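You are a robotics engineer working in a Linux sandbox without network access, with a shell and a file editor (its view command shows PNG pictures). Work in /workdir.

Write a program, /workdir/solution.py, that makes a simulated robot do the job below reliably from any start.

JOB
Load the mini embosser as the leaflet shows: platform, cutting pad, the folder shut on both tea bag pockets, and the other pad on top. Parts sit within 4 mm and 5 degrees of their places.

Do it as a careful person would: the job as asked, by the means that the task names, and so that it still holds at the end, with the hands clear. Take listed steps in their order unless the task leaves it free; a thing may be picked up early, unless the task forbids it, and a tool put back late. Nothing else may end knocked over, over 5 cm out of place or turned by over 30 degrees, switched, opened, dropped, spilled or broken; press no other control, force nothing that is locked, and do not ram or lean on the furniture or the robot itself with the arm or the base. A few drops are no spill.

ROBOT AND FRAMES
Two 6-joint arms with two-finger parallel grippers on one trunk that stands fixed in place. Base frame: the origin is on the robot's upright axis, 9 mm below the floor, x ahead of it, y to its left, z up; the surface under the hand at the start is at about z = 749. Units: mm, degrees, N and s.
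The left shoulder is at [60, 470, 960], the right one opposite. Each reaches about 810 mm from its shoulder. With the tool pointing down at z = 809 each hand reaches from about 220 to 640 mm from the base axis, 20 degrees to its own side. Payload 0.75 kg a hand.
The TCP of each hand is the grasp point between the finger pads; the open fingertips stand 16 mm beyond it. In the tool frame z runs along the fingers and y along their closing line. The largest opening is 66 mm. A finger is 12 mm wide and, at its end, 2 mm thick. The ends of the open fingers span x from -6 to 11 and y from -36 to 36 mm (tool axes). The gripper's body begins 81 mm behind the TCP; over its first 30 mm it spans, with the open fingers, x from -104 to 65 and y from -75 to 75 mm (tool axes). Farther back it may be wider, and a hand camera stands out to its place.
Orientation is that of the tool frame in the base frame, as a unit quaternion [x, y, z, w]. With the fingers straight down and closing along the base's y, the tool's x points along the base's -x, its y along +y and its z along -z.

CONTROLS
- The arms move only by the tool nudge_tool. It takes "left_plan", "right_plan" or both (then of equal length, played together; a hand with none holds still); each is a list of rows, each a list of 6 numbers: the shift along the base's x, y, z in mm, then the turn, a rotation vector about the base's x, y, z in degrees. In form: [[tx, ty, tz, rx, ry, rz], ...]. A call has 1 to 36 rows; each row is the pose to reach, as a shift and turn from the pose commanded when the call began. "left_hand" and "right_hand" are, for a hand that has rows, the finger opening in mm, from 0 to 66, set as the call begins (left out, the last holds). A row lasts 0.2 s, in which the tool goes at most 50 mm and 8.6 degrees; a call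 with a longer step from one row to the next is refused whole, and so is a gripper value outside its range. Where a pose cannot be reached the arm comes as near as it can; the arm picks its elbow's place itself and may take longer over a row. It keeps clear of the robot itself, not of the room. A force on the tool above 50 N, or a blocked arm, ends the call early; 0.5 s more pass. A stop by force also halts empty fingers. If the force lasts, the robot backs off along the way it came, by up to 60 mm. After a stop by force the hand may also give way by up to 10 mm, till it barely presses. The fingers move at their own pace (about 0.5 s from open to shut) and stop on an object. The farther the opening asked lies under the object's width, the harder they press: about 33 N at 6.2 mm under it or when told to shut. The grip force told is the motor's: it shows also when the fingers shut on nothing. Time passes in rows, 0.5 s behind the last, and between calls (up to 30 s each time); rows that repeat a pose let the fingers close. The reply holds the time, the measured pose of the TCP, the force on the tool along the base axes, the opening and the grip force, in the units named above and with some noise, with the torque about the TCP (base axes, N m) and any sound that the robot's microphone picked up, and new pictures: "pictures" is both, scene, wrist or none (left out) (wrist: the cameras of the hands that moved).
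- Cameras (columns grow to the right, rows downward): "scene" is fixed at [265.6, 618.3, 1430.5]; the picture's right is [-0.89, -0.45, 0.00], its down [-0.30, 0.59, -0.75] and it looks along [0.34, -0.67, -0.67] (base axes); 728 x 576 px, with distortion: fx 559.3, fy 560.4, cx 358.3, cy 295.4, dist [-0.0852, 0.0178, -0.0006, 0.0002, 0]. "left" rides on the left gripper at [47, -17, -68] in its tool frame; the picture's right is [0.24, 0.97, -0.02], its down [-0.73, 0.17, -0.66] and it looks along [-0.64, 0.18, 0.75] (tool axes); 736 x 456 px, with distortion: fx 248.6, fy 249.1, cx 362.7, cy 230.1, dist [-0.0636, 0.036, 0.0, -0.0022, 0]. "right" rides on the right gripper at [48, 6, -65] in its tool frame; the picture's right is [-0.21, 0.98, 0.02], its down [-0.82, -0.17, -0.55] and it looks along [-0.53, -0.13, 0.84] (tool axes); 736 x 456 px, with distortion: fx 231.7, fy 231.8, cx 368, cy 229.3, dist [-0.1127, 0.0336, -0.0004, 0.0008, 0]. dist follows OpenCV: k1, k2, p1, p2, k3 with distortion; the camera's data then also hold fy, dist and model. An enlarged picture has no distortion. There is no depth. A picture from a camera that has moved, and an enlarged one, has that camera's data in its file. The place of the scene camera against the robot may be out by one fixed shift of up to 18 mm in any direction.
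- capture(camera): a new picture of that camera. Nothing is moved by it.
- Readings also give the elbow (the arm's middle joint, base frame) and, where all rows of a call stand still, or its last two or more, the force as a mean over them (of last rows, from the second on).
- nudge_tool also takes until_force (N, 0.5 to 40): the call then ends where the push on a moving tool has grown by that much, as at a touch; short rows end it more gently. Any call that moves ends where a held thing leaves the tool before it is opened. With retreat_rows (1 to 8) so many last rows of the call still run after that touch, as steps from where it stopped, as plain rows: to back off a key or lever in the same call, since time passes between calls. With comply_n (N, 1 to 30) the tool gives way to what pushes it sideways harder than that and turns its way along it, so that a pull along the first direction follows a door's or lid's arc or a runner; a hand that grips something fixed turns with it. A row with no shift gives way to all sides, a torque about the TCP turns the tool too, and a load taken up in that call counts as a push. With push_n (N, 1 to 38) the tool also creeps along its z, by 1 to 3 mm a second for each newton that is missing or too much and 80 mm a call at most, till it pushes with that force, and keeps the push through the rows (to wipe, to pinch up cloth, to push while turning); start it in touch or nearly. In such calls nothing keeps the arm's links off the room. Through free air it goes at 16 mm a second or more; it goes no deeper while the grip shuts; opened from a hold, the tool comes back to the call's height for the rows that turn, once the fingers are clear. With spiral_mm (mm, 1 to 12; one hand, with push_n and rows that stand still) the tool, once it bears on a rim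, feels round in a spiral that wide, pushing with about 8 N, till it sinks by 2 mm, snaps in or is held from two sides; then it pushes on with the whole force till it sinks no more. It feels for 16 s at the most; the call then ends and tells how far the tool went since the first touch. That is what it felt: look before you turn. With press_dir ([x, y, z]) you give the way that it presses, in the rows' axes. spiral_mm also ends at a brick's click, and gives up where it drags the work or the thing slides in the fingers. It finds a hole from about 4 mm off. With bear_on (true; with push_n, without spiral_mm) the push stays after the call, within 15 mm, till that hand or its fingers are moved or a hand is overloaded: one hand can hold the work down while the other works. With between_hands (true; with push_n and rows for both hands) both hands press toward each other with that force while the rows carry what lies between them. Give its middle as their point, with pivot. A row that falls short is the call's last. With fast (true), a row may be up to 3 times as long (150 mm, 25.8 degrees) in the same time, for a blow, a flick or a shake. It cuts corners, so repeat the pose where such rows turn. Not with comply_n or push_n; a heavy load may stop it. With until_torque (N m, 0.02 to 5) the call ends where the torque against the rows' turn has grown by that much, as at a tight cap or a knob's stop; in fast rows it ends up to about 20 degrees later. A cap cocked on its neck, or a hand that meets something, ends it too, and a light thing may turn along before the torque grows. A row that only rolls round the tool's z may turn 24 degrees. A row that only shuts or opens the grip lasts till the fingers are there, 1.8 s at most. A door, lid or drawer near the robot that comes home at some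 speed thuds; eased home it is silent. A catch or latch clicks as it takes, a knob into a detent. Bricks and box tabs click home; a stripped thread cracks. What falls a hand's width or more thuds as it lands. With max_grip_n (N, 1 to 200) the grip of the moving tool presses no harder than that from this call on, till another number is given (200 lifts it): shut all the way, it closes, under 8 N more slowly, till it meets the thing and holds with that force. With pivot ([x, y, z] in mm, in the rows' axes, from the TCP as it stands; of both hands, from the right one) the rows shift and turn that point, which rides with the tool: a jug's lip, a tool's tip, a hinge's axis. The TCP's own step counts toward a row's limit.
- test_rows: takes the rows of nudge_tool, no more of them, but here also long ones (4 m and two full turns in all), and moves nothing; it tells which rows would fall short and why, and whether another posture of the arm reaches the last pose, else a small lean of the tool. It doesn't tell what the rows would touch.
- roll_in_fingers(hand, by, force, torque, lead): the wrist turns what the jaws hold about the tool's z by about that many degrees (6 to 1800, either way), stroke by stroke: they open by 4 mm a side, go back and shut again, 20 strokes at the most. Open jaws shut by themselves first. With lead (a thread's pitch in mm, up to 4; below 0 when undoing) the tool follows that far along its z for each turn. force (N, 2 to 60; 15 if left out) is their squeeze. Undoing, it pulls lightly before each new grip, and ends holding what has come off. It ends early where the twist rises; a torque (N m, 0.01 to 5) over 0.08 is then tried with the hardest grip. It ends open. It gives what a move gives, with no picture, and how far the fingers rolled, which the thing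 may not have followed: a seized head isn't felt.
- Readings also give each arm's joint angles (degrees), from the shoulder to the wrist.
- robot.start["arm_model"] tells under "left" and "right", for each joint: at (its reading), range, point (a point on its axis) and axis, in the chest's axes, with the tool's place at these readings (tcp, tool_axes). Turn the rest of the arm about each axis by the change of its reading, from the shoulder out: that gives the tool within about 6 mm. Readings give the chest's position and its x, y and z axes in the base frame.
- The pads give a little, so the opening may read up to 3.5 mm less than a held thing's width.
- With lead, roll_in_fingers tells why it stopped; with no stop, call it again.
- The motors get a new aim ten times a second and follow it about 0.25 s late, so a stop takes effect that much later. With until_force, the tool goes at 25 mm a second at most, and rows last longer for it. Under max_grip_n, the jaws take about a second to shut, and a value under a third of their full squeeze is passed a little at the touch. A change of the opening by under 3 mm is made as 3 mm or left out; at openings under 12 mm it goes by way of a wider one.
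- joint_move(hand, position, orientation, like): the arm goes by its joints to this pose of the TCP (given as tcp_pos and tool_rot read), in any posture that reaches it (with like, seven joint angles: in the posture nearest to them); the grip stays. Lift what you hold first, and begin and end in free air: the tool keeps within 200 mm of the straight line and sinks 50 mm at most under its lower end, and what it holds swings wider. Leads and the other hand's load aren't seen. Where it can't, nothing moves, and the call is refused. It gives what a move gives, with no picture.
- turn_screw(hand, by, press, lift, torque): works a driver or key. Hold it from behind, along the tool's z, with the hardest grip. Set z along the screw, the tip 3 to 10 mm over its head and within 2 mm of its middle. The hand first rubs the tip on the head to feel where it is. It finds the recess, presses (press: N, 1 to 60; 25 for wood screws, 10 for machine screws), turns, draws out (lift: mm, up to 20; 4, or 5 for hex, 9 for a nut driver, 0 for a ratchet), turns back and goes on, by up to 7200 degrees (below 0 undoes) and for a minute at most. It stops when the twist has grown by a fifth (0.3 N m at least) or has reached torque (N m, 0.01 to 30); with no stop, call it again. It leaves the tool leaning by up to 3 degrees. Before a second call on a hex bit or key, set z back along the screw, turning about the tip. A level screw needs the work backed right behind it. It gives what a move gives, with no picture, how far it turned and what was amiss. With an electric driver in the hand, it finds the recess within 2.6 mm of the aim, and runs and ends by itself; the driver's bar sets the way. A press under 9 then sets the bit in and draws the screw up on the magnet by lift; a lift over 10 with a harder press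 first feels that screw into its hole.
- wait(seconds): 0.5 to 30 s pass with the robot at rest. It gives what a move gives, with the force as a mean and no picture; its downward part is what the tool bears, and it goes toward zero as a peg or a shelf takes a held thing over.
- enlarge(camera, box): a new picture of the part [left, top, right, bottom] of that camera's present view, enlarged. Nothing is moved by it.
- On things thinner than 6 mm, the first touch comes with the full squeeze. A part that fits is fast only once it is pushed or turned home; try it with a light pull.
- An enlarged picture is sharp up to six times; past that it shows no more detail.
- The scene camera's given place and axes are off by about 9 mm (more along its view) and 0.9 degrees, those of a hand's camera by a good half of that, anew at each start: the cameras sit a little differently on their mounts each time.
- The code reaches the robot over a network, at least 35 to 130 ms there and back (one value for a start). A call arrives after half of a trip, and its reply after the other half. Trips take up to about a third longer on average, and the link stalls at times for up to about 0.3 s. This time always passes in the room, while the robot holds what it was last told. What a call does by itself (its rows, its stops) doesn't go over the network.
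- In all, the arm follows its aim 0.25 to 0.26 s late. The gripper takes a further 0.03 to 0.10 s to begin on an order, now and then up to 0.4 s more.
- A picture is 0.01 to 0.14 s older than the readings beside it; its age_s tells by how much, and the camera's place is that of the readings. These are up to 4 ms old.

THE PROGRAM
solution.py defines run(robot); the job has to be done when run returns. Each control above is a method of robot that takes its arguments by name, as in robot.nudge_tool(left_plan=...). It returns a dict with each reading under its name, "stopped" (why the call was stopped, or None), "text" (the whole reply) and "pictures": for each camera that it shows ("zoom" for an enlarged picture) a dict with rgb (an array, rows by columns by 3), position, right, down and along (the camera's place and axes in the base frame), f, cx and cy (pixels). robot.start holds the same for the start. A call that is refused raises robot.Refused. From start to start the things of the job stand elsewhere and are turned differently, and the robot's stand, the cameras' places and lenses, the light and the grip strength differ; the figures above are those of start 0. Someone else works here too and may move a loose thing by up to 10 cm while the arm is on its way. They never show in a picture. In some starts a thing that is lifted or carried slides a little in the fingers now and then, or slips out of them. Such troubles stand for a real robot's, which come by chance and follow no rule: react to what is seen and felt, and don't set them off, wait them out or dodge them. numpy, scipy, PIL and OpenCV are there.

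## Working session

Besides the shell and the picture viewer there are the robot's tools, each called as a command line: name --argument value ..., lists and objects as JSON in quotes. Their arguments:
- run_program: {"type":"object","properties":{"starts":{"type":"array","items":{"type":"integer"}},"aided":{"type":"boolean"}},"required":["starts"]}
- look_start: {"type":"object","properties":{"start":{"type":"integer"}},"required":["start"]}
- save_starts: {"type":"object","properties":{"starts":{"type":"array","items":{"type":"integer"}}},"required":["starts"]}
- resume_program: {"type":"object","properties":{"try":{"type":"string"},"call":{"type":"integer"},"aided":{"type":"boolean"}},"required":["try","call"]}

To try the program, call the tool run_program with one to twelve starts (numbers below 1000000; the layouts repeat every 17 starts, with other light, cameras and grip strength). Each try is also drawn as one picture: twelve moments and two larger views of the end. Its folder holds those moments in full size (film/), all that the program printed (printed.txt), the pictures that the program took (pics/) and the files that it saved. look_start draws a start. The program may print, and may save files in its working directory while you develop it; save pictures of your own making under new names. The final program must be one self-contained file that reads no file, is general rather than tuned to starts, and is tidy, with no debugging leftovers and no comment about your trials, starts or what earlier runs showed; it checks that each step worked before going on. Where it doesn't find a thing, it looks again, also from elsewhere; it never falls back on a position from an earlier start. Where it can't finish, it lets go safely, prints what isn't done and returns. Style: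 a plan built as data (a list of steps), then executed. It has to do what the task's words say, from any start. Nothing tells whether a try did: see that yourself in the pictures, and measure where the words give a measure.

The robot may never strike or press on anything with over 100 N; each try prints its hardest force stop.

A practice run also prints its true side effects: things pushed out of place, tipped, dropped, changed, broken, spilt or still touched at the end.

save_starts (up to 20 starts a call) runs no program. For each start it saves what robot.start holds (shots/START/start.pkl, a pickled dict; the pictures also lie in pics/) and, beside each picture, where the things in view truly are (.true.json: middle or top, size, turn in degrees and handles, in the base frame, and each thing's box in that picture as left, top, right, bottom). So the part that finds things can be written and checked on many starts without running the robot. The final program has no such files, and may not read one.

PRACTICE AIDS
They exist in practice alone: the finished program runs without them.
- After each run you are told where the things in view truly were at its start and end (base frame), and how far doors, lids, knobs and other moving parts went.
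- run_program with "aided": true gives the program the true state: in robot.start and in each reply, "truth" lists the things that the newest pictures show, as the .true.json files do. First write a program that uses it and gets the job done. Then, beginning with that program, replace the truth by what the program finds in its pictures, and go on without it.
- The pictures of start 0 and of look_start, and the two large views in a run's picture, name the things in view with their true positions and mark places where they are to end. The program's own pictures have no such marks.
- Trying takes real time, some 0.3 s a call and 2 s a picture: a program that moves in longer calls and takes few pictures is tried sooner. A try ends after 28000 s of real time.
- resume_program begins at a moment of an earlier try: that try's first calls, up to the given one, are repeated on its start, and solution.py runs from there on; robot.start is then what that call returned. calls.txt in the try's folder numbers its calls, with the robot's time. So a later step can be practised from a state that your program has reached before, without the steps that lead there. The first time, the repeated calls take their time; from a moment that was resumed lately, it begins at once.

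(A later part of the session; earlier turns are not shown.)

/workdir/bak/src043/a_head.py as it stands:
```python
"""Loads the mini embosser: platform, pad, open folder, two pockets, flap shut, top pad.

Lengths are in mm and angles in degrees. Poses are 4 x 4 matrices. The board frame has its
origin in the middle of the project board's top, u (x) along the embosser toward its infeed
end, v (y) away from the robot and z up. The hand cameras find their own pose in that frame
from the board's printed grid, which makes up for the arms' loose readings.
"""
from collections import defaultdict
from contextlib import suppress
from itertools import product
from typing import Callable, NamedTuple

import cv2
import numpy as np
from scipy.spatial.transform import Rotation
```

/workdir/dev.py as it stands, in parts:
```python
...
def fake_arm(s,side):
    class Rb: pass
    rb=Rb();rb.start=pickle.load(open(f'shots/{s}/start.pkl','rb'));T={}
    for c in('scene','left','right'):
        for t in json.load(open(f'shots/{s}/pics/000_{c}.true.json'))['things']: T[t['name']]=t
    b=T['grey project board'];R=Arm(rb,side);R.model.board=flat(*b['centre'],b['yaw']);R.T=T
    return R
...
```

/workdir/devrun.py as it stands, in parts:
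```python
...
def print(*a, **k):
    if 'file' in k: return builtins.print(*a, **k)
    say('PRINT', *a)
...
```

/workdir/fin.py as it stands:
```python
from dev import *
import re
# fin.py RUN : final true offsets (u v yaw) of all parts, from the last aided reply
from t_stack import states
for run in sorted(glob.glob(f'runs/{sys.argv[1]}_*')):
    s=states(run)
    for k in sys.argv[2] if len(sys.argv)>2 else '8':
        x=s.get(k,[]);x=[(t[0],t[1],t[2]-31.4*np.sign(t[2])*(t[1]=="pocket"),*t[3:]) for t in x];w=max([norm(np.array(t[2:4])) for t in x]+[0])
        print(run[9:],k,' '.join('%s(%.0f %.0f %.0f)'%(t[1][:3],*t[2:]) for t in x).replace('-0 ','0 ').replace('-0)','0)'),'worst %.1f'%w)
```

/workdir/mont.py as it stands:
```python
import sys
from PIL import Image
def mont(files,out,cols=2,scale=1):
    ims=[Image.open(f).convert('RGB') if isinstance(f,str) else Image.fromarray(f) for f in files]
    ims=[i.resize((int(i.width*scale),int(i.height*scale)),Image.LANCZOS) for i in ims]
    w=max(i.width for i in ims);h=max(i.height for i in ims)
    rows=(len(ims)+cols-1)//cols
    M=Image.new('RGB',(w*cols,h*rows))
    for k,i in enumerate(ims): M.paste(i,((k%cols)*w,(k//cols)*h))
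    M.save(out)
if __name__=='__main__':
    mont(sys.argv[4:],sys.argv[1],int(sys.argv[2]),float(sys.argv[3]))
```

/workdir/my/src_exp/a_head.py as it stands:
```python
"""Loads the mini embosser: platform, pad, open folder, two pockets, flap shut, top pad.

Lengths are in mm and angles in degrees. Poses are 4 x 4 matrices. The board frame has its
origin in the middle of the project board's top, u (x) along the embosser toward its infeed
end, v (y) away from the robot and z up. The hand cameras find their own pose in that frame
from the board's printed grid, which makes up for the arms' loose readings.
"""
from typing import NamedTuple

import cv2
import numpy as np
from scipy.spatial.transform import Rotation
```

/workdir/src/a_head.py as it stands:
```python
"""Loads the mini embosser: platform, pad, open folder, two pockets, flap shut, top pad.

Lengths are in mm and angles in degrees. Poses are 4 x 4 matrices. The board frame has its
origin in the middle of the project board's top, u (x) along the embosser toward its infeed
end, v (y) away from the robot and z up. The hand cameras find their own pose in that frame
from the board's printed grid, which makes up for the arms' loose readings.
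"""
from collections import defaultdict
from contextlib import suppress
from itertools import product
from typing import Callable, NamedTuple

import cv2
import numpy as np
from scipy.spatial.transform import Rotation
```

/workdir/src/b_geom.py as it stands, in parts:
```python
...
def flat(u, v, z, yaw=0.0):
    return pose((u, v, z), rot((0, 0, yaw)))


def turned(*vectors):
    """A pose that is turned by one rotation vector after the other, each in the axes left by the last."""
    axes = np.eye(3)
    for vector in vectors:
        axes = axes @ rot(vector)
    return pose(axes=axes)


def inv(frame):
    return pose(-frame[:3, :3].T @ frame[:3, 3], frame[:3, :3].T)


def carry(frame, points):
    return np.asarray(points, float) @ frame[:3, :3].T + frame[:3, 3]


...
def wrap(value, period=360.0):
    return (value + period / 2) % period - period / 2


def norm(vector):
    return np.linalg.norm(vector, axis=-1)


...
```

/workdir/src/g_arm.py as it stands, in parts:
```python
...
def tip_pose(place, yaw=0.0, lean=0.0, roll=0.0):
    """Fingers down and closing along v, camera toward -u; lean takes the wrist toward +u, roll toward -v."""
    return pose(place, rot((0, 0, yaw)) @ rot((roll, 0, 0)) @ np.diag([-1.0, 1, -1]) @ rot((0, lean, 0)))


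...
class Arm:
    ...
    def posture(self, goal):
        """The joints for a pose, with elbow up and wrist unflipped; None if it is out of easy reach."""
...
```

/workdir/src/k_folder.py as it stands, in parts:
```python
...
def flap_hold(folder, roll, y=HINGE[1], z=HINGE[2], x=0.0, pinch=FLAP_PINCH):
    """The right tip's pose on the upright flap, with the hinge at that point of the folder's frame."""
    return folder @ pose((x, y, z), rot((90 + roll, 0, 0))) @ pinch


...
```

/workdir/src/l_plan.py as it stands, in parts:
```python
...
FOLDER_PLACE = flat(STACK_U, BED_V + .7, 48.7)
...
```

```bash
cd /workdir && cat tc.py tt.py; python3 tc.py 050_start27 270 283 pad; python3 tc.py 050_start27 270 283 "embossing folder"; python3 tc.py 050_start27 228 283 pocket; ls runs/050_start27/pics | tail -22 | tr '\n' ' '
```

```text
from dev import *
# tc.py RUN from to name [minz]: per-call truth and tip
V,d=load_views(sys.argv[1]);b=[t for t in d['start']['truth'] if 'board' in t['name']][0];B=inv(board_of(d['start']['truth']))
for c,n,r in d['replies']:
    if int(sys.argv[2])<=c<=int(sys.argv[3]) and 'right_opening' in r:
        ts=[t for t in r['truth'] if sys.argv[4] in t['name']]
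        if ts:
            t=min(ts,key=lambda t:norm(np.subtract(t['centre'],r['right_tcp_pos'])))
            print(c,r['right_opening'],carry(B,t['centre']).round().astype(int).tolist(),round(wrap(t.get('yaw',0)-b['yaw'])),t.get('tilt'),end=' ; ')
print()
from dev import *
# tt.py RUN step from to : heel of right hand per call
V,d=load_views(sys.argv[1]);L,R=arms_of(sys.argv[1],sys.argv[2])
for c,n,r in d['replies']:
    if int(sys.argv[3])<=c<=int(sys.argv[4]) and 'right_opening' in r:
        R.read(r);h=carry(R.tip,HEEL)
        if h[2]<58: print(c,' '.join('%.1f'%x for x in h),'F%.0f'%r['right_force'][2],end=' ; ')
print()
270 65.9 [15, 75, 54] 0 0 ; 271 65.9 [15, 75, 54] 0 0 ; 272 65.9 [15, 75, 54] 0 0 ; 273 65.9 [15, 75, 54] 0 0 ; 274 65.9 [14, 78, 54] 0 0 ; 275 65.9 [13, 72, 47] -1 3 ; 276 65.9 [13, 72, 47] -1 3 ; 277 65.9 [14, 70, 47] 0 3 ; 278 58.1 [14, 72, 45] 1 0 ; 280 65.9 [14, 73, 45] 1 0 ; 281 65.9 [14, 72, 54] -10 0 ; 282 65.9 [14, 72, 54] -10 0 ; 283 65.9 [14, 72, 54] -10 0 ; 
270 65.9 [17, 81, 48] 4 0 ; 271 65.9 [17, 81, 48] 4 0 ; 272 65.9 [17, 81, 48] 4 0 ; 273 65.9 [17, 81, 48] 4 0 ; 274 65.9 [16, 82, 48] 5 0 ; 275 65.9 [15, 85, 63] 3 42 ; 276 65.9 [15, 85, 63] 3 42 ; 277 65.9 [16, 83, 63] 3 42 ; 278 58.1 [12, 72, 50] -4 4 ; 280 65.9 [12, 73, 48] -4 0 ; 281 65.9 [13, 70, 48] -5 0 ; 282 65.9 [13, 70, 48] -5 0 ; 283 65.9 [13, 70, 48] -5 0 ; 
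228 11.7 [47, 77, 50] 1 0 ; 229 11.7 [47, 77, 50] 1 0 ; 230 65.9 [47, 77, 50] 1 0 ; 231 65.9 [47, 77, 50] 1 0 ; 232 44.1 [47, 77, 50] 1 0 ; 233 44.1 [47, 77, 50] 1 0 ; 234 30.0 [47, 79, 50] 3 0 ; 235 21.8 [47, 80, 50] 3 0 ; 236 16.0 [48, 82, 50] 5 0 ; 237 16.0 [48, 82, 50] 5 0 ; 238 16.0 [48, 82, 50] 5 0 ; 239 16.0 [48, 82, 50] 5 0 ; 240 65.9 [48, 82, 50] 5 0 ; 241 12.1 [48, 82, 50] 5 0 ; 242 12.1 [48, 82, 50] 5 0 ; 243 12.1 [48, 82, 50] 5 0 ; 244 12.1 [47, 82, 50] 4 0 ; 245 12.1 [47, 78, 50] 2 0 ; 246 12.1 [47, 76, 50] 2 0 ; 247 12.1 [47, 76, 50] 2 0 ; 248 12.1 [47, 76, 50] 2 0 ; 249 65.9 [47, 76, 50] 2 0 ; 250 65.9 [47, 76, 50] 2 0 ; 251 65.9 [47, 76, 50] 2 0 ; 252 65.9 [47, 76, 50] 2 0 ; 253 65.9 [47, 76, 50] 2 0 ; 255 65.9 [47, 76, 50] 2 0 ; 256 65.9 [47, 76, 50] 2 0 ; 258 65.9 [47, 76, 50] 2 0 ; 259 57.7 [47, 76, 50] 2 0 ; 260 57.7 [47, 76, 50] 2 0 ; 261 57.7 [47, 76, 50] 2 0 ; 262 57.7 [47, 76, 50] 2 0 ; 263 57.7 [47, 76, 50] 2 0 ; 265 57.7 [47, 76, 50] 2 0 ; 266 57.7 [47, 76, 50] 2 0 ; 267 65.9 [47, 76, 50] 2 0 ; 268 65.9 [47, 76, 50] 2 0 ; 269 65.9 [47, 76, 50] 2 0 ; 270 65.9 [47, 76, 50] 2 0 ; 271 65.9 [47, 76, 50] 2 0 ; 272 65.9 [47, 76, 50] 2 0 ; 273 65.9 [47, 76, 50] 2 0 ; 274 65.9 [46, 77, 50] 2 0 ; 275 65.9 [46, 110, 42] 2 42 ; 276 65.9 [46, 142, 1] 7 0 ; 277 65.9 [46, 142, 1] 7 0 ; 278 58.1 [46, 142, 1] 7 0 ; 280 65.9 [46, 142, 1] 7 0 ; 281 65.9 [46, 142, 1] 7 0 ; 282 65.9 [46, 142, 1] 7 0 ; 283 65.9 [46, 142, 1] 7 0 ; 
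315_right.json 315_right.png 318_right.json 318_right.png 324_right.json 324_right.png 328_right.json 328_right.png 337_right.json 337_right.png 347_right.json 347_right.png 355_right.json 355_right.png 365_right.json 365_right.png 376_right.json 376_right.png 384_right.json 384_right.png 394_right.json 394_right.png 
```

```bash
cd /workdir && cat dev.py | head -70; cat > t_far.py <<'E'
from dev import *
for s in range(17):
    arm=fake_arm(s,'right'); place=FOLDER_PLACE; out=[]
    for x,z,lean in ((30,36,47),(50,36,47),(50,42,47),(50,42,38),(55,42,30)):
        P=turned((-90, 0, 0)) @ tip_pose((x, 2, z), 0, lean)
        out.append(next((r for r in range(-6,30) if arm.posture(flap_hold(place, r, 33, 25,pinch=P)) is not None),None))
    print(s,out)
E
python3 t_far.py
```

```text
import glob,pickle,json,time,sys
from mont import mont
for _f in ['src/a_head.py']+[f for f in sorted(glob.glob('src/*.py')) if f!='src/a_head.py']:
    exec(compile(open(_f).read(),_f,'exec'))
np.set_printoptions(precision=2,suppress=True,linewidth=200)
def board_of(truth):
    b=[t for t in truth if 'board' in t['name']][0]
    return flat(*b['centre'],b['yaw'])
def u8(a,g=1): return np.clip(a*g,0,255).astype(np.uint8)
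def reading(r,h): return pose(r[h+'_tcp_pos'],Rotation.from_quat(r[h+'_tool_rot']).as_matrix())
def draw(v,probes,im=None,col=(255,0,0),r=8):
    if im is None: im=u8(255*(v.rgb/255)**.7)
    pts=probes[:,0] if np.ndim(probes)==3 else probes
    for p in v.pixels(pts):
        if p[0]>-100: cv2.circle(im,tuple(np.round(p*8).astype(int).tolist()),r,col,-1,cv2.LINE_AA,3)
    return im
def load_views(run):
    d=pickle.load(open(sorted(glob.glob(f'runs/{run}*/views.pkl'),key=len)[0] if '/' not in run else run,'rb'));out=[]
    for m in d['views']:
        out.append(Lazy(m))
    return out,d
class Lazy:
    def __init__(s,m): s.m=m; s.call=m['call']; s.side=m['side']
    def __call__(s):
        m=s.m;v=View(dict(m['pic'],rgb=cv2.imdecode(m['jpg'],1)))
        for k in('call','side','frame','tip','joints','opening','located','truth'): setattr(v,k,m[k])
        v.clear=np.unpackbits(m['clear'])[:v.rows*v.cols].reshape(v.rows,v.cols).astype(bool)
        return v
def fake_arm(s,side):
    class Rb: pass
    rb=Rb();rb.start=pickle.load(open(f'shots/{s}/start.pkl','rb'));T={}
    for c in('scene','left','right'):
        for t in json.load(open(f'shots/{s}/pics/000_{c}.true.json'))['things']: T[t['name']]=t
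    b=T['grey project board'];R=Arm(rb,side);R.model.board=flat(*b['centre'],b['yaw']);R.T=T
    return R
KINDS={'mini platform':'PLATFORM','mini cutting pad':'PAD','mini embossing folder':'FOLDER','small tea bag pocket':'POCKET'}
def truths(truth,d):
    b=[t for t in d['start']['truth'] if 'board' in t['name']][0];B=inv(flat(*b['centre'],b['yaw']));out=[]
    for t in truth or []:
        if t['name'] in KINDS:
            k=globals()[KINDS[t['name']]];c=carry(B,t['centre'])
            out.append((k,flat(c[0],c[1],c[2]+k.thickness/2,wrap(t['yaw']-b['yaw']))@pose((0,.7*(k is FOLDER),0)),t['tilt']))
    return out
def rect(v,P,hu,hv,cell=.4):
    im,ok=v.from_above(P,hu,hv,cell);return u8(im*(.4+.6*ok[...,None]))[::-1].copy()
def arms_of(run,step):
    exec(open('devlog.py').read().split('def restore')[1].join(['def restore','']),globals())
    return restore(None,sorted(glob.glob(f'runs/{run}*/step{step}.ckpt'),key=len)[0])
0 [1, -1, -1, 2, 5]
1 [-6, -6, -6, -6, -6]
2 [-2, -4, -4, -1, 2]
3 [-6, -6, -6, -6, -6]
4 [-6, -6, -6, -6, -6]
5 [-6, -6, -6, -6, -6]
6 [-6, -6, -6, -6, -6]
7 [-6, -6, -6, -6, -6]
8 [-4, -6, -6, -2, 0]
9 [-6, -6, -6, -6, -6]
10 [11, 9, 9, 11, 13]
11 [-6, -6, -6, -6, -6]
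12 [-2, -4, -3, 0, 2]
13 [-6, -6, -6, -5, -1]
14 [-6, -6, -6, -6, -6]
15 [-6, -6, -6, -6, -3]
16 [-6, -6, -6, -6, -6]
```

View /workdir/runs/044_start16/film.png

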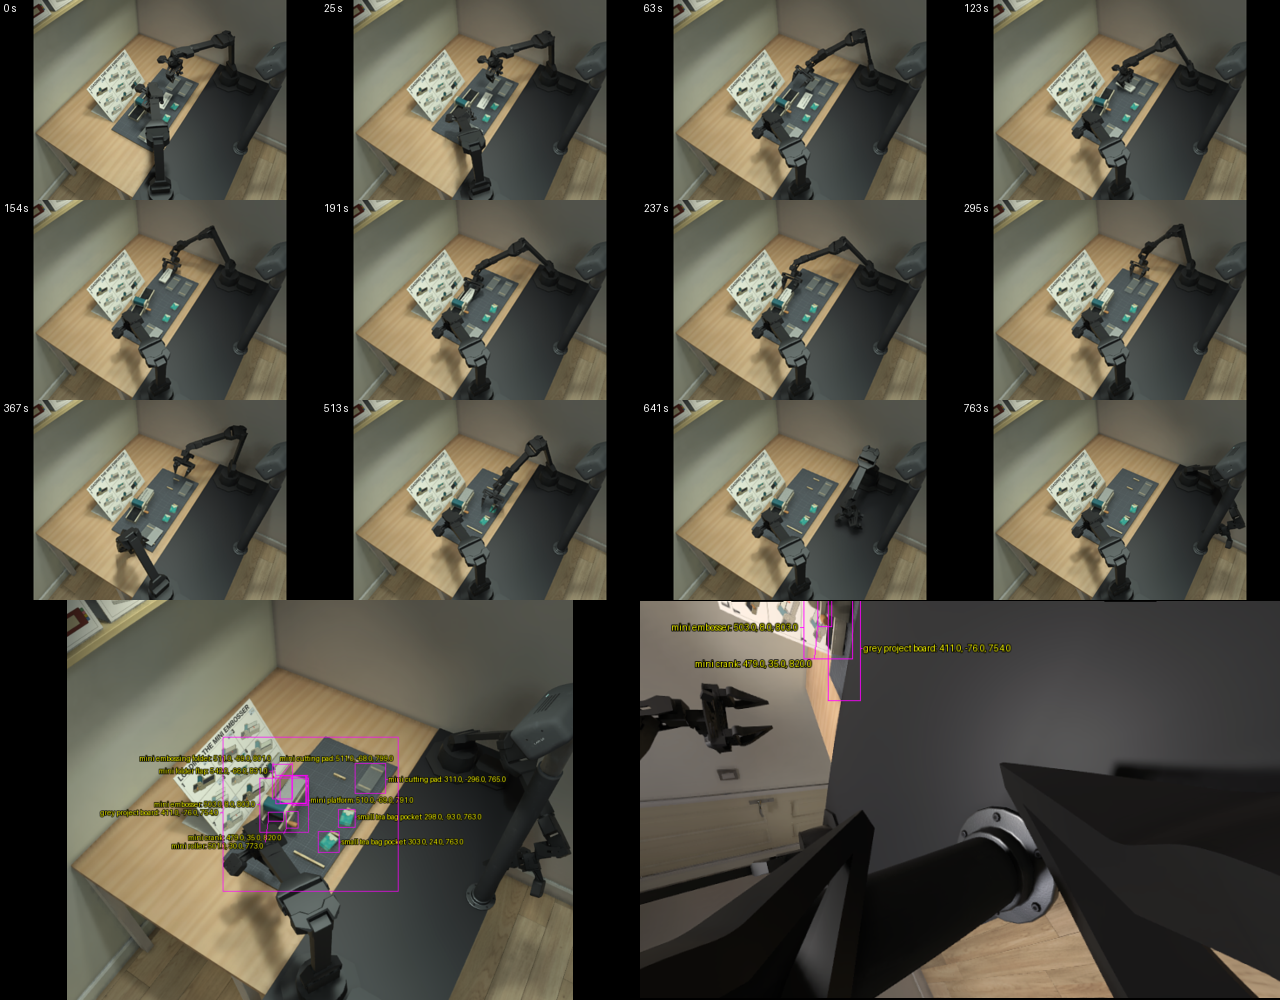

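```bash
cd /workdir && python3 tc.py 050_start27 222 249 "embossing folder"; python3 tc.py 050_start27 136 144 "embossing folder";python3 tc.py 050_start10 158 166 "embossing folder"; cat src/f_calib.py src/e_kin.py
```

```text
222 46.8 [16, 77, 48] 3 0 ; 223 65.9 [16, 77, 48] 3 0 ; 224 11.7 [16, 77, 48] 3 0 ; 225 11.7 [16, 77, 48] 3 0 ; 226 11.7 [16, 77, 48] 3 0 ; 227 11.7 [16, 77, 48] 3 0 ; 228 11.7 [16, 77, 48] 3 0 ; 229 11.7 [16, 77, 48] 3 0 ; 230 65.9 [16, 77, 48] 3 0 ; 231 65.9 [16, 77, 48] 3 0 ; 232 44.1 [16, 77, 48] 3 0 ; 233 44.1 [16, 77, 48] 3 0 ; 234 30.0 [17, 81, 48] 5 0 ; 235 21.8 [17, 83, 48] 6 0 ; 236 16.0 [18, 86, 48] 7 0 ; 237 16.0 [18, 86, 48] 7 0 ; 238 16.0 [18, 86, 48] 7 0 ; 239 16.0 [18, 86, 48] 7 0 ; 240 65.9 [18, 86, 48] 7 0 ; 241 12.1 [18, 86, 48] 7 0 ; 242 12.1 [18, 86, 48] 7 0 ; 243 12.1 [18, 86, 48] 7 0 ; 244 12.1 [18, 86, 48] 7 0 ; 245 12.1 [17, 83, 48] 5 0 ; 246 12.1 [16, 81, 48] 4 0 ; 247 12.1 [17, 81, 48] 4 0 ; 248 12.1 [17, 81, 48] 4 0 ; 249 65.9 [17, 81, 48] 4 0 ; 
136 1.2 [15, 74, 53] 0 9 ; 137 1.2 [16, 76, 54] 0 12 ; 138 1.2 [16, 76, 51] 0 5 ; 140 16.0 [16, 76, 48] 0 0 ; 141 16.0 [17, 81, 48] 4 0 ; 142 16.0 [18, 81, 48] 5 0 ; 143 65.9 [18, 81, 48] 5 0 ; 144 11.7 [18, 81, 48] 5 0 ; 
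158 1.1 [17, 74, 54] -1 5 ; 159 1.1 [17, 77, 57] -1 11 ; 160 1.1 [17, 74, 52] -1 4 ; 162 16.2 [16, 74, 48] -1 0 ; 163 16.2 [18, 81, 48] 6 0 ; 164 16.2 [19, 83, 48] 8 0 ; 165 66.1 [19, 83, 48] 8 0 ; 166 11.8 [19, 83, 48] 8 0 ; 

class Calibration:
    """Learns where the fingertips truly are over the board for given joint readings.

    Its numbers: a correction of the board's pose (6), the joints' zero errors (6), a correction
    of the camera's mount (6).
    """

    SPREAD = np.array([100, 100, 15, .4, .4, 10] + [2, .5, .5, 4.5, 2, 2.5] + [5, 4, 6, .4, .4, .4], float)

    def __init__(self, chain, board, mount):
        self.chain, self.board, self.told_mount = chain, board, mount
        self.numbers = np.zeros(18)
        self.covariance = np.diag(self.SPREAD ** 2)
        self.sightings = []
        self.finger_sightings = []

    @property
    def mount(self):
        """The camera in the tip frame."""
        return moved(self.told_mount, self.numbers[12:])

    @property
    def base(self):
        """The robot's base in the board frame."""
        return inv(moved(self.board, self.numbers[:6]))

    def tip(self, joints):
        return self.base @ self.chain.forward(joints + self.numbers[6:12]) @ pose(TIP)

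    def joints_for(self, tip, near):
        zero = self.numbers[6:12]
        joints, miss = self.chain.solve(inv(self.base) @ tip @ inv(pose(TIP)), near + zero)
        return joints - zero, miss

    def joints_to(self, place, near):
        """The joints that bring the tips to a place with the least change; the hand may turn a little."""
        joints, scale = near, np.array([1, 1, 1, .5, .5, .5])
        goal = inv(self.base) @ pose(place, self.tip(near)[:3, :3]) @ inv(pose(TIP))
        for _ in range(4):
            tool, slope = self.chain.jacobian(joints + self.numbers[6:12])
            miss, slope = between(tool, goal) * scale, slope * scale[:, None]
            joints = joints + np.linalg.solve(slope.T @ slope + .02 * np.eye(6), slope.T @ miss - .02 * (joints - near))
        return joints

    def camera(self, joints):
        """The camera's pose in the board frame, and its step for each of the numbers."""
        tool, points, axes = self.chain.links(joints + self.numbers[6:12])
        camera = tool @ pose(TIP) @ self.mount
        eye, turn = camera[:3, 3], self.base[:3, :3]
        slope = np.zeros((6, 18))
        slope[:3, :3] = slope[3:, 3:6] = -np.eye(3)
        slope[:3, 3:6] = -np.radians(np.cross(np.eye(3), eye - self.board[:3, 3] - self.numbers[:3])).T
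        slope[:, 6:12] = np.c_[np.radians(np.cross(axes, eye - points)), axes].T
        slope[:3, 12:15] = slope[3:, 15:] = tool[:3, :3]
        return self.base @ camera, np.vstack([turn @ slope[:3], turn @ slope[3:]])

    def doubt(self, joints):
        """How far the camera's predicted pose may be off, as (mm, degrees)."""
        slope = self.camera(joints)[1]
        spread = np.sqrt(np.diag(slope @ self.covariance @ slope.T))
        return spread[:3].max() + .3, spread[3:].max() + .1

    def add(self, joints, camera, information):
        floor = np.diag(np.repeat([.2, .07], 3) ** 2)
        weight = np.linalg.inv(np.linalg.inv(information + 1e-4 * np.eye(6)) + floor)
        self.sightings.append((joints, camera, weight))
        self.refit()

    def shift_board(self, shift):
        """Takes all that was learnt over to the board's new frame."""
        self.numbers[:6] = between(self.board, inv(shift @ self.base))
        self.sightings = [(joints, shift @ camera, weight / 2) for joints, camera, weight in self.sightings]

    def refit(self):
        for limit in (1e4, 300, 30, 12) if len(self.sightings) < 12 else (30, 12):
            information = np.diag(self.SPREAD ** -2)
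            pull = -self.numbers / self.SPREAD ** 2
            terms = [(np.eye(18)[12:], between(self.mount, mount), weight) for mount, weight in self.finger_sightings]
            for joints, camera, weight in self.sightings:
                predicted, slope = self.camera(joints)
                terms.append((slope, between(predicted, camera), weight))
            for slope, miss, weight in terms:
                weight = weight / (1 + miss @ weight @ miss / limit)
                information += slope.T @ weight @ slope
                pull += slope.T @ weight @ miss
            self.covariance = np.linalg.inv(information)
            self.numbers = self.numbers + self.covariance @ pull

    def add_fingers(self, views):
        """Pins the camera's mount down by the fingers' outlines in these views."""
        mount = self.mount

        def outline(step, view):
            probes = np.vstack([stroke(*edge, spacing=2.5, trim=1.5) for edge in FINGER_OUTLINE[:3]])
            probes = np.vstack([(probes + (0, view.opening / 2, 0)) * (1, side, 1) for side in (-1, 1)])
            return carry(view.frame @ inv(moved(mount, step)), probes)

        masks = [view.clear for view in views]
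        for view in views:
            view.clear = np.ones_like(view.clear)
        step, _, met, seen = fit_edges(views, outline, np.zeros(6), (1.5, 1.5, 1.5, .1, .1, .3), (10, 6, 3), -1, .08)
        for view, mask in zip(views, masks):
            view.clear = mask
        if met.sum() > .35 * seen.sum():
            to_tip = np.eye(6)
            to_tip[:3, 3:] = np.radians(np.cross(np.eye(3), -mount[:3, 3])).T
            weight = to_tip.T @ np.diag(np.array([.4, .2, .5, 3, 3, .4]) ** -2.0) @ to_tip
            self.finger_sightings = [(moved(mount, step), weight)]
            self.refit()


# ---------------------------------------------------------------- the arms' geometry

class Chain:
    """Kinematics of one arm's six real joints, in the base frame."""

    def __init__(self, start, side):
        model = start["arm_model"][side]
        self.real = [i for i, (low, high) in enumerate(model["range"]) if high > low]
        chest = np.array(start["chest position"], float)
        self.at = np.array(model["at"], float)[self.real]
        self.limits = np.array(model["range"], float)[self.real]
        self.points = np.array(model["point"], float)[self.real] + chest
        self.axes = unit(np.array(model["axis"], float)[self.real])
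        self.tool = pose(model["tcp"] + chest, Rotation.from_matrix(np.array(model["tool_axes"]).T).as_matrix())

    def links(self, joints):
        """The tool's pose, with a point on each joint's axis and the axes."""
        frame, points, axes = np.eye(4), [], []
        for point, axis, angle in zip(self.points, self.axes, joints - self.at):
            points.append(carry(frame, point))
            axes.append(frame[:3, :3] @ axis)
            turn = rot(axis * angle)
            frame = frame @ pose(point - turn @ point, turn)
        return frame @ self.tool, np.array(points), np.array(axes)

    def forward(self, joints):
        return self.links(joints)[0]

    def jacobian(self, joints):
        """The tool's pose, and its step for one degree of each joint."""
        tool, points, axes = self.links(joints)
        return tool, np.c_[np.radians(np.cross(axes, tool[:3, 3] - points)), axes].T

    def sag(self, joints):
        """By how much the joints' commands have to lead to bear the arm's weight."""
        tool, points, axes = self.links(joints)
        weights = np.array([points[1] + points[2], points[2] + points[4], points[4] + tool[:3, 3]]) / 2
        moment = [np.cross(weights[first:] - points[joint], (0, 0, -1)).sum(0) @ axes[joint]
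                  for joint, first in ((1, 0), (2, 1))]
        return np.array([0, -.0011 * moment[0] - .55, -.0021 * moment[1] + .4, 0, .5, 0])

    def solve(self, goal, joints):
        """Joint angles for a pose, starting from the given ones, and by how much they miss it."""
        scale = np.array([1, 1, 1, 3, 3, 3.0])
        for _ in range(40):
            tool, slope = self.jacobian(joints)
            miss, slope = between(tool, goal) * scale, slope * scale[:, None]
            if norm(miss) < .01:
                break
            step = np.linalg.solve(slope.T @ slope + .002 * np.eye(6), slope.T @ miss)
            joints = joints + step * min(1, 15 / np.abs(step).max())
        return joints, float(norm(miss))
```

```bash
cd /workdir && cat t_stack.py | head -30; for r in 045 046 047 048 050; do for d in runs/${r}_start*; do echo -n "${d#runs/}: "; sed -n '/CHECK folder \[/,/CHECK flap/p' $d/dev.txt | grep "CHECK pocket \[\|slid" | sed 's/  */ /g; s/\[ /[/g; s/.*CHECK pocket \[\([^ ]*\) \([^ ]*\) [^]]*\] \([^ ]*\) t0.*/\1,\2,\3/; s/.*slid/S/' | tr '\n' ' '; echo; done; done; python3 fin.py '04[578]' 3568 | awk '{$NF="";print}' | sed 's/worst//; s/pla([^)]*) //'
```

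```text
from dev import *
import re
# t_stack.py glob : true offsets (u v yaw) of the stacked parts against the embosser at each finished step
def states(run):
    d=pickle.load(open(run+'/views.pkl','rb'));T={}
    marks={int(m[0]):m[1] for m in re.findall(r'\[(\d+)\] checkpoint step(\d)',open(run+'/dev.txt').read())}
    out={};e=None;cur={}
    for c,n,r in d['replies']:
        tr=r.get('truth') or []
        for t in tr:
            if 'embosser' in t['name'] and 'yaw' in t: e=t
        if c in marks:
            E=inv(flat(*e['centre'],e['yaw']))
            out[marks[c]]=sorted([(carry(E,t['centre'])[2]+49,t['name'].split()[-1],*(carry(E,t['centre'])[:2]-(77.5,0)),wrap(t['yaw']-e['yaw'],180)) for t in tr if t['name'] in KINDS and carry(E,t['centre'])[2]>-20])
    return out
if __name__=='__main__':
  for run in sorted(glob.glob(f'runs/{sys.argv[1]}_*')):
    s=states(run)
    def g(k,n,i=0):
        x=[t for t in s.get(k,[]) if t[1]==n]
        return '%3.0f%3.0f%3.0f'%x[i][2:] if len(x)>i else '    -    '
    print(run[5:].ljust(12),'pad',' |'.join(g(k,'pad') for k in '2357'),' folder',' |'.join(g(k,'folder') for k in '3567'))
045_start10: 
045_start12: -15.4,76.5,0.2 45.4,77.7,2.0 
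045_start13: -16.5,78.6,3.2 S -16.5,75.6,1.4 46.4,76.7,0.2 
045_start16: -19.4,75.2,0.7 S -17.5,72.9,0.4 47.7,73.,-0.3 
045_start20: -16.9,76.,1.5 46.1,76.3,-1.4 
045_start22: -13.9,72.8,1.3 S -15.7,70.9,-0.4 S -16.1,74.1,-0.2 46.3,73.,0.8 
046_start20: 
047_start20: 
048_start10: 
048_start20: -17.3,73.1,2.2 46.7,74.4,1.0 
048_start22: -14.3,72.8,-0.1 45.7,73.8,0.4 
048_start23: -16.9,72.5,1.9 45.5,74.,1.4 
048_start24: -15.5,73.3,1.3 46.5,73.9,1.6 
048_start25: -16.7,75.4,-1.6 46.6,76.3,0.9 
050_start10: S S S S S S S 
050_start26: -15.5,77.4,0.7 46.8,76.,1.5 
050_start27: S -18.5,76.7,3.9 44.1,78.6,3.4 S 46.,78.2,1.6 
050_start28: -16.2,74.4,1.6 47.,76.2,-1.7 
050_start29: -17.3,76.5,3.5 45.8,76.,0.1 
050_start30: -14.9,76.4,1.9 46.6,78.8,2.6 S 46.8,74.6,1.4 
start10 3  
start10 5  
start10 6  
start10 8  
start12 3 pad(0 4 0) fol(0 1 0)  
start12 5 pad(0 4 0) fol(0 1 0) poc(1 0 0) poc(-1 2 2)  
start12 6 pad(0 4 0) fol(0 0 0) poc(1 0 0) poc(-1 1 2)  
start12 8 pad(-1 -1 0) fol(0 -2 0) poc(0 -2 0) poc(-3 -1 2) pad(-2 -1 0)  
start13 3 pad(0 1 -1) fol(1 0 0)  
start13 5 pad(0 1 -1) fol(0 0 0) poc(0 0 1) poc(0 2 0)  
start13 6 pad(0 1 -1) fol(0 -1 0) poc(0 0 1) poc(0 1 0)  
start13 8 pad(0 -1 0) fol(0 -1 0) poc(0 -1 1) poc(0 1 0) pad(1 0 0)  
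start16 3 pad(0 1 0) fol(0 -1 1)  
start16 5 pad(-2 2 0) fol(0 0 0) poc(-1 -2 1) poc(1 -2 0)  
start16 6 pad(-2 2 0) fol(0 -1 0) poc(-1 -3 0) poc(1 -3 -1)  
start16 8 pad(-2 1 0) fol(0 0 0) poc(-1 -3 0) poc(2 -3 0) pad(0 1 0)  
start20 3 pad(0 7 0) fol(-1 0 0)  
start20 5 pad(0 7 0) fol(-1 0 0) poc(-1 1 2) poc(-1 1 -1)  
start20 6 pad(0 7 0) fol(-1 0 0) poc(-1 1 2) poc(-1 1 -1)  
start20 8 pad(1 7 -1) fol(1 -1 0) poc(0 3 2) poc(0 3 -1) pad(1 0 0)  
start22 3 pad(0 1 0) fol(1 -1 0)  
start22 5 pad(-3 6 -1) fol(-4 5 -1) poc(-1 0 0) poc(-1 -2 1)  
start22 6 pad(-3 6 -1) fol(-4 5 -1) poc(-1 0 0) poc(-1 -2 1)  
start22 8 pad(-3 0 0) fol(-3 0 0) poc(-1 -7 1) poc(-2 -7 1) pad(-2 -1 1)  
start20 3  
start20 5  
start20 6  
start20 8  
start10 3  
start10 5  
start10 6  
start10 8  
start20 3 pad(0 -1 1) fol(0 0 1)  
start20 5 pad(0 -1 1) fol(0 0 1) poc(-1 -2 3) poc(0 -1 1)  
start20 6 pad(0 -1 1) fol(0 0 1) poc(-1 -2 2) poc(0 -1 1)  
start20 8 pad(-1 0 1) fol(0 0 0) poc(-1 -1 2) poc(0 -1 1) pad(1 0 1)  
start22 3 pad(-1 0 0) fol(1 -1 1)  
start22 5 pad(-1 0 0) fol(1 -1 1) poc(2 -2 0) poc(-1 -1 1)  
start22 6 pad(-1 0 0) fol(1 -2 0) poc(2 -3 0) poc(-1 -2 0)  
start22 8 pad(-1 0 0) fol(1 -2 0) poc(2 -3 0) poc(-1 -2 0) pad(-1 -1 0)  
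start23 3 pad(1 -1 0) fol(1 -2 0)  
start23 5 pad(1 -1 0) fol(1 -3 0) poc(-1 -3 2) poc(0 -2 1)  
start23 6 pad(1 -1 0) fol(1 -3 0) poc(-1 -3 2) poc(-1 -3 1)  
start23 8 pad(1 -1 1) fol(1 -2 0) poc(-1 -2 2) poc(0 -1 1) pad(0 -1 0)  
start24 3 pad(0 1 0) fol(0 0 0)  
start24 5 pad(0 1 0) fol(0 0 0) poc(0 -1 1) poc(-1 -1 2)  
start24 6 pad(0 1 0) fol(0 0 0) poc(0 -1 1) poc(-1 -1 2)  
start24 8 pad(0 0 0) fol(0 0 0) poc(0 -2 1) poc(-1 -1 2) pad(-1 0 0)  
start25 3 pad(-2 0 0) fol(-1 0 -1)  
start25 5 pad(-2 0 0) fol(-1 0 -1) poc(-1 0 -2) poc(-1 1 1)  
start25 6 pad(-2 0 0) fol(0 0 -1) poc(-1 0 -2) poc(-1 1 1)  
start25 8 pad(-2 -1 0) fol(-1 -1 -1) poc(-1 -1 -2) poc(-1 1 1) pad(-1 -1 0)  
```

```bash
cd /workdir && grep "pocket\|slid" runs/045_start22/dev.txt | grep -v "hand \[" | cut -c1-100; for n in pocket "embossing folder" "cutting pad"; do python3 tc.py 045_start22 150 175 "$n"; done; python3 tt.py 045_start22 3 150 175
```

```text
[104] took pocket [ -75.3 -109.7    9. ] 4.8 t0 TRUE[ -77. -110.   14.] 5.0 t0  open 42.1 0.8 held [
[115] CHECK pocket [-13.9  72.8  49.7] 1.3 t0 TRUE[-14.  67.  49.] 2.0 t0  TRUE[ 14. 105.  77.]  t 9
[125] slid
[130] CHECK pocket [-15.7  70.9  49.7] -0.4 t0 TRUE[-16.  70.  49.] 0.0 t0  TRUE[ 13. 108.  77.]  t 
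[140] slid
[145] CHECK pocket [-16.1  74.1  49.7] -0.2 t0 TRUE[-18.  74.  49.] 0.0 t0  TRUE[ 12. 111.  77.]  t 
[154] took pocket [  39.8 -109.8    9.3] -3.2 t0 TRUE[  40. -111.   13.] -3.0 t3  open 42.1 0.4 held
[167] CHECK pocket [46.3 73.  49.7] 0.8 t0 TRUE[45. 73. 49.] 1.0 t0  TRUE[ 12. 111.  77.]  t 92.6 
151 54.0 [40, -110, 10] -3 0 ; 153 54.0 [40, -110, 10] -3 0 ; 154 42.1 [40, -111, 13] -3 3 ; 155 42.1 [38, -110, 34] -2 2 ; 156 42.1 [72, -35, 77] 0 2 ; 157 42.1 [50, 68, 81] 1 27 ; 158 42.1 [46, 68, 77] 0 28 ; 159 42.1 [46, 67, 76] 0 28 ; 160 42.1 [45, 67, 77] 0 27 ; 162 42.1 [46, 69, 71] 0 27 ; 163 42.1 [46, 67, 70] 0 28 ; 164 47.2 [45, 73, 49] 1 0 ; 165 47.2 [45, 73, 49] 1 0 ; 166 47.2 [45, 73, 49] 1 0 ; 167 66.0 [45, 73, 49] 1 0 ; 168 66.0 [45, 73, 49] 1 0 ; 169 43.9 [45, 73, 49] 1 0 ; 170 43.9 [45, 73, 49] 1 0 ; 171 30.0 [45, 73, 49] 1 0 ; 172 22.1 [45, 73, 49] 1 0 ; 173 16.1 [45, 73, 49] 1 0 ; 174 16.1 [45, 73, 49] 1 0 ; 175 16.1 [45, 73, 49] 1 0 ; 
151 54.0 [11, 79, 47] -1 0 ; 153 54.0 [11, 79, 47] -1 0 ; 154 42.1 [11, 79, 47] -1 0 ; 155 42.1 [11, 79, 47] -1 0 ; 156 42.1 [11, 79, 47] -1 0 ; 157 42.1 [11, 79, 47] -1 0 ; 158 42.1 [11, 79, 47] -1 0 ; 159 42.1 [11, 79, 47] -1 0 ; 160 42.1 [11, 79, 47] -1 0 ; 162 42.1 [11, 79, 47] -1 0 ; 163 42.1 [11, 79, 47] -1 0 ; 164 47.2 [11, 79, 47] -1 0 ; 165 47.2 [11, 79, 47] -1 0 ; 166 47.2 [11, 79, 47] -1 0 ; 167 66.0 [11, 79, 47] -1 0 ; 168 66.0 [11, 79, 47] -1 0 ; 169 43.9 [11, 79, 47] -1 0 ; 170 43.9 [11, 79, 47] -1 0 ; 171 30.0 [11, 79, 47] -1 0 ; 172 22.1 [11, 79, 47] -1 0 ; 173 16.1 [11, 79, 47] -1 0 ; 174 16.1 [11, 79, 47] -1 0 ; 175 16.1 [11, 79, 47] -1 0 ; 
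151 54.0 [221, -99, 11] 1 0 ; 153 54.0 [221, -99, 11] 1 0 ; 154 42.1 [221, -99, 11] 1 0 ; 155 42.1 [221, -99, 11] 1 0 ; 156 42.1 [12, 80, 45] -1 0 ; 157 42.1 [12, 80, 45] -1 0 ; 158 42.1 [12, 80, 45] -1 0 ; 159 42.1 [12, 80, 45] -1 0 ; 160 42.1 [12, 80, 45] -1 0 ; 162 42.1 [12, 80, 45] -1 0 ; 163 42.1 [12, 80, 45] -1 0 ; 164 47.2 [12, 80, 45] -1 0 ; 165 47.2 [12, 80, 45] -1 0 ; 166 47.2 [12, 80, 45] -1 0 ; 167 66.0 [12, 80, 45] -1 0 ; 168 66.0 [12, 80, 45] -1 0 ; 169 43.9 [12, 80, 45] -1 0 ; 170 43.9 [12, 80, 45] -1 0 ; 171 30.0 [12, 80, 45] -1 0 ; 172 22.1 [12, 80, 45] -1 0 ; 173 16.1 [12, 80, 45] -1 0 ; 174 16.1 [12, 80, 45] -1 0 ; 175 16.1 [12, 80, 45] -1 0 ; 
151 41.7 -110.4 16.0 F6 ; 153 41.4 -110.7 5.4 F7 ; 154 40.8 -110.3 5.8 F6 ; 155 39.4 -109.1 27.0 F-10 ; 
```

```bash
cd /workdir && for n in pocket "embossing folder"; do python3 tc.py 045_start22 110 145 "$n"; done; python3 tt.py 045_start22 3 110 145; cat sh2.py; python3 sh2.py 1 1 045_start22:115
```

```text
110 42.1 [-17, 59, 72] 1 28 ; 111 42.1 [-15, 60, 71] 1 28 ; 112 47.2 [-14, 67, 49] 2 0 ; 113 47.2 [-14, 67, 49] 2 0 ; 114 47.2 [-14, 67, 49] 2 0 ; 115 66.0 [-14, 67, 49] 2 0 ; 116 11.7 [-14, 67, 49] 2 0 ; 117 11.7 [-14, 67, 49] 2 0 ; 118 11.7 [-14, 67, 49] 2 0 ; 119 11.7 [-14, 67, 49] 2 0 ; 120 11.7 [-14, 67, 49] 2 0 ; 121 11.8 [-14, 69, 49] 1 0 ; 122 11.7 [-17, 71, 49] 0 0 ; 123 11.5 [-18, 71, 49] 0 0 ; 124 11.4 [-18, 71, 49] 0 0 ; 125 11.7 [-16, 70, 49] 0 0 ; 126 11.7 [-16, 70, 49] 0 0 ; 127 66.0 [-16, 70, 49] 0 0 ; 128 66.0 [-16, 70, 49] 0 0 ; 129 66.0 [-16, 70, 49] 0 0 ; 130 66.0 [-16, 70, 49] 0 0 ; 131 11.7 [-16, 70, 49] 0 0 ; 132 11.7 [-16, 70, 49] 0 0 ; 133 11.7 [-16, 70, 49] 0 0 ; 134 11.7 [-16, 70, 49] 0 0 ; 135 11.7 [-16, 70, 49] 0 0 ; 136 11.7 [-16, 70, 49] 0 0 ; 137 11.7 [-17, 71, 49] 0 0 ;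 138 11.8 [-20, 76, 49] 0 0 ; 139 11.8 [-18, 74, 49] 0 0 ; 140 11.7 [-18, 74, 49] 0 0 ; 141 11.7 [-18, 74, 49] 0 0 ; 142 66.0 [-18, 74, 49] 0 0 ; 143 66.0 [-18, 74, 49] 0 0 ; 144 66.0 [-18, 74, 49] 0 0 ; 145 66.0 [-18, 74, 49] 0 0 ; 
110 42.1 [15, 74, 47] 0 0 ; 111 42.1 [15, 74, 47] 0 0 ; 112 47.2 [15, 74, 47] 0 0 ; 113 47.2 [15, 74, 47] 0 0 ; 114 47.2 [15, 74, 47] 0 0 ; 115 66.0 [15, 74, 47] 0 0 ; 116 11.7 [15, 74, 47] 0 0 ; 117 11.7 [15, 74, 47] 0 0 ; 118 11.7 [15, 74, 47] 0 0 ; 119 11.7 [15, 74, 47] 0 0 ; 120 11.7 [15, 74, 47] 0 0 ; 121 11.8 [15, 75, 47] 0 0 ; 122 11.7 [13, 77, 47] -1 0 ; 123 11.5 [12, 76, 47] -1 0 ; 124 11.4 [12, 76, 47] -2 0 ; 125 11.7 [12, 76, 47] -1 0 ; 126 11.7 [12, 76, 47] -1 0 ; 127 66.0 [12, 76, 47] -1 0 ; 128 66.0 [12, 76, 47] -1 0 ; 129 66.0 [12, 76, 47] -1 0 ; 130 66.0 [12, 76, 47] -1 0 ; 131 11.7 [12, 76, 47] -1 0 ; 132 11.7 [12, 76, 47] -1 0 ; 133 11.7 [12, 76, 47] -1 0 ; 134 11.7 [12, 76, 47] -1 0 ; 135 11.7 [12, 76, 47] -1 0 ; 136 11.7 [12, 76, 47] -1 0 ; 137 11.7 [12, 77, 47] -1 0 ; 138 11.8 [9, 81, 47] -1 0 ; 139 11.8 [11, 80, 47] -1 0 ; 140 11.7 [11, 79, 47] -1 0 ; 141 11.7 [11, 79, 47] -1 0 ; 142 66.0 [11, 79, 47] -1 0 ; 143 66.0 [11, 79, 47] -1 0 ; 144 66.0 [11, 79, 47] -1 0 ; 145 66.0 [11, 79, 47] -1 0 ; 
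120 -14.4 66.7 54.1 F4 ; 121 -13.6 69.7 49.3 F6 ; 122 -16.0 72.1 49.3 F5 ; 123 -16.5 72.3 49.3 F5 ; 124 -16.9 72.3 49.4 F6 ; 135 -16.4 70.2 53.1 F3 ; 136 -17.2 71.6 54.5 F-7 ; 137 -17.6 72.3 49.1 F6 ; 138 -20.2 76.7 49.3 F6 ; 139 -18.2 75.5 49.3 F-3 ; 
from dev import *
# usage: sh2.py scale cols run:call ...
ims=[];C={}
for a in sys.argv[3:]:
    run,c=a.split(':')
    if run not in C: C[run]=load_views(run)
    V,d=C[run];l=min(V,key=lambda l:abs(l.call-int(c)));v=l()
    im=u8(255*(v.rgb/255)**.7);cv2.putText(im,f'{run[4:]}:{v.call}',(5,28),0,.8,(255,0,0),2);ims.append(im)
mont(ims,'my/a.png',int(sys.argv[2]),float(sys.argv[1]))
```

View /workdir/my/a.png

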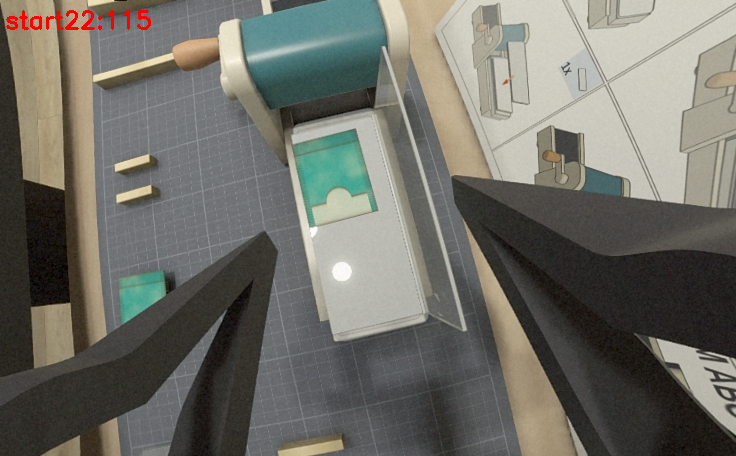

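```bash
cd /workdir && cat > t_fall.py <<'E'
from dev import *
rows=[]
for run in sorted(glob.glob(f'runs/{sys.argv[1]}_*')):
    try: d=pickle.load(open(run+'/views.pkl','rb'))
    except Exception: continue
    if not d['start'].get('truth'): continue
    last=None;e=None;out=[]
    for c,n,r in d['replies']:
        for t in r.get('truth') or []:
            if 'embosser' in t['name'] and 'yaw' in t: e=t
        if 'right_opening' not in r or e is None: continue
        E=inv(flat(*e['centre'],e['yaw']))
        ts=[t for t in r['truth'] if 'pocket' in t['name']]
        if not ts: continue
        t=min(ts,key=lambda t:norm(np.subtract(t['centre'],r['right_tcp_pos'])))
        p=np.r_[carry(E,t['centre'])+(-77.5,0,49),wrap(t['yaw']-e['yaw']),t['tilt']]
        if last is not None and 40<last[0]<45 and 46<r['right_opening']<48.5 and abs(p[1])<20:
            out.append('%4.1f z%.0f t%.0f o%.1f -> %4.1f (%3.1f) du%4.1f'%(last[1][1],last[1][2],last[1][4],last[0],p[1],p[1]-last[1][1],p[0]-last[1][0])); rows.append((last[1][1],p[1],p[1]-last[1][1],last[1][2],last[0]))
        last=(r['right_opening'],p)
    if out: print(run[5:].ljust(12),' | '.join(out))
rows=np.array(rows);print(rows.mean(0),rows.std(0));print(np.corrcoef(rows.T))
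E
python3 t_fall.py '0[45][04580]'
```

```text
044_start12  -5.0 z72 t30 o41.9 ->  4.0 (9.0) du 0.8 | -6.4 z72 t29 o41.9 ->  1.5 (8.0) du 0.7
044_start14  -6.0 z73 t28 o42.0 ->  2.8 (8.8) du-1.9 | -9.6 z81 t42 o40.8 ->  0.9 (10.5) du 3.9
044_start15  -5.8 z72 t33 o42.2 ->  2.2 (8.0) du 1.1 | -7.9 z72 t32 o42.2 ->  0.1 (8.0) du-0.9
044_start20  -5.2 z74 t30 o42.0 ->  3.7 (9.0) du 0.5 | -5.6 z72 t33 o42.0 ->  2.4 (8.0) du 0.4
044_start21  -9.8 z73 t30 o41.8 -> -0.8 (9.0) du 0.2 | -9.9 z73 t30 o42.0 -> -2.9 (7.0) du 1.1
045_start12  -8.0 z72 t34 o42.1 -> -0.1 (7.9) du 1.7 | -6.4 z71 t30 o42.1 ->  1.6 (8.1) du-0.3
045_start13  -7.5 z72 t30 o42.0 ->  3.4 (10.9) du-1.6 | -7.3 z73 t32 o42.0 ->  1.7 (9.0) du 0.5
045_start16  -8.0 z72 t30 o42.1 ->  0.0 (8.0) du-1.0 | -13.0 z80 t39 o42.1 -> -2.0 (11.0) du 1.0
045_start20  -8.3 z72 t30 o42.0 ->  0.6 (9.0) du 0.5 | -7.6 z73 t28 o42.0 ->  1.3 (9.0) du 0.5
045_start22  -15.3 z71 t28 o42.1 -> -8.3 (7.0) du 0.8 | -8.2 z70 t28 o42.1 -> -2.2 (6.0) du-0.2
048_start20  -10.3 z74 t30 o42.0 -> -2.4 (8.0) du 0.4 | -7.7 z70 t25 o42.0 -> -0.7 (7.0) du 0.4
048_start22  -9.4 z71 t30 o41.9 -> -2.3 (7.0) du 0.8 | -8.2 z72 t26 o42.1 -> -1.2 (7.0) du-0.2
048_start23  -9.3 z71 t29 o42.1 -> -3.3 (6.1) du 0.4 | -8.7 z72 t29 o42.1 -> -1.6 (7.1) du 0.3
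048_start24  -8.4 z73 t30 o42.2 -> -1.4 (7.0) du-0.2 | -8.2 z72 t30 o42.2 -> -1.2 (7.0) du-0.2
048_start25  -7.6 z73 t30 o41.7 ->  0.4 (8.0) du 0.3 | -6.8 z72 t28 o42.1 ->  1.2 (8.0) du 0.3
050_start26  -6.1 z71 t31 o41.8 ->  1.9 (8.1) du 0.2 | -7.6 z72 t30 o42.0 ->  1.4 (9.1) du 0.1
050_start27  -8.0 z71 t30 o42.1 ->  2.2 (10.2) du-2.1 | -5.3 z73 t30 o41.7 ->  2.7 (8.1) du-0.3
050_start28  -7.6 z72 t29 o42.1 -> -0.6 (7.0) du-0.4 | -8.3 z72 t29 o42.1 ->  0.7 (9.0) du-0.5
050_start29  -9.0 z74 t31 o41.0 ->  1.1 (10.0) du-0.1 | -7.4 z73 t27 o42.1 ->  0.5 (8.0) du 0.7
050_start30  -7.5 z72 t32 o42.1 ->  1.5 (9.0) du-0.5 | -6.3 z72 t30 o42.1 ->  3.7 (10.0) du-0.5
[-7.97  0.32  8.29 72.55 41.97] [1.95 2.35 1.22 2.05 0.27]
[[ 1.    0.86  0.05 -0.29  0.05]
 [ 0.86  1.    0.56  0.04 -0.16]
 [ 0.05  0.56  1.    0.55 -0.39]
 [-0.29  0.04  0.55  1.   -0.54]
 [ 0.05 -0.16 -0.39 -0.54  1.  ]]
```

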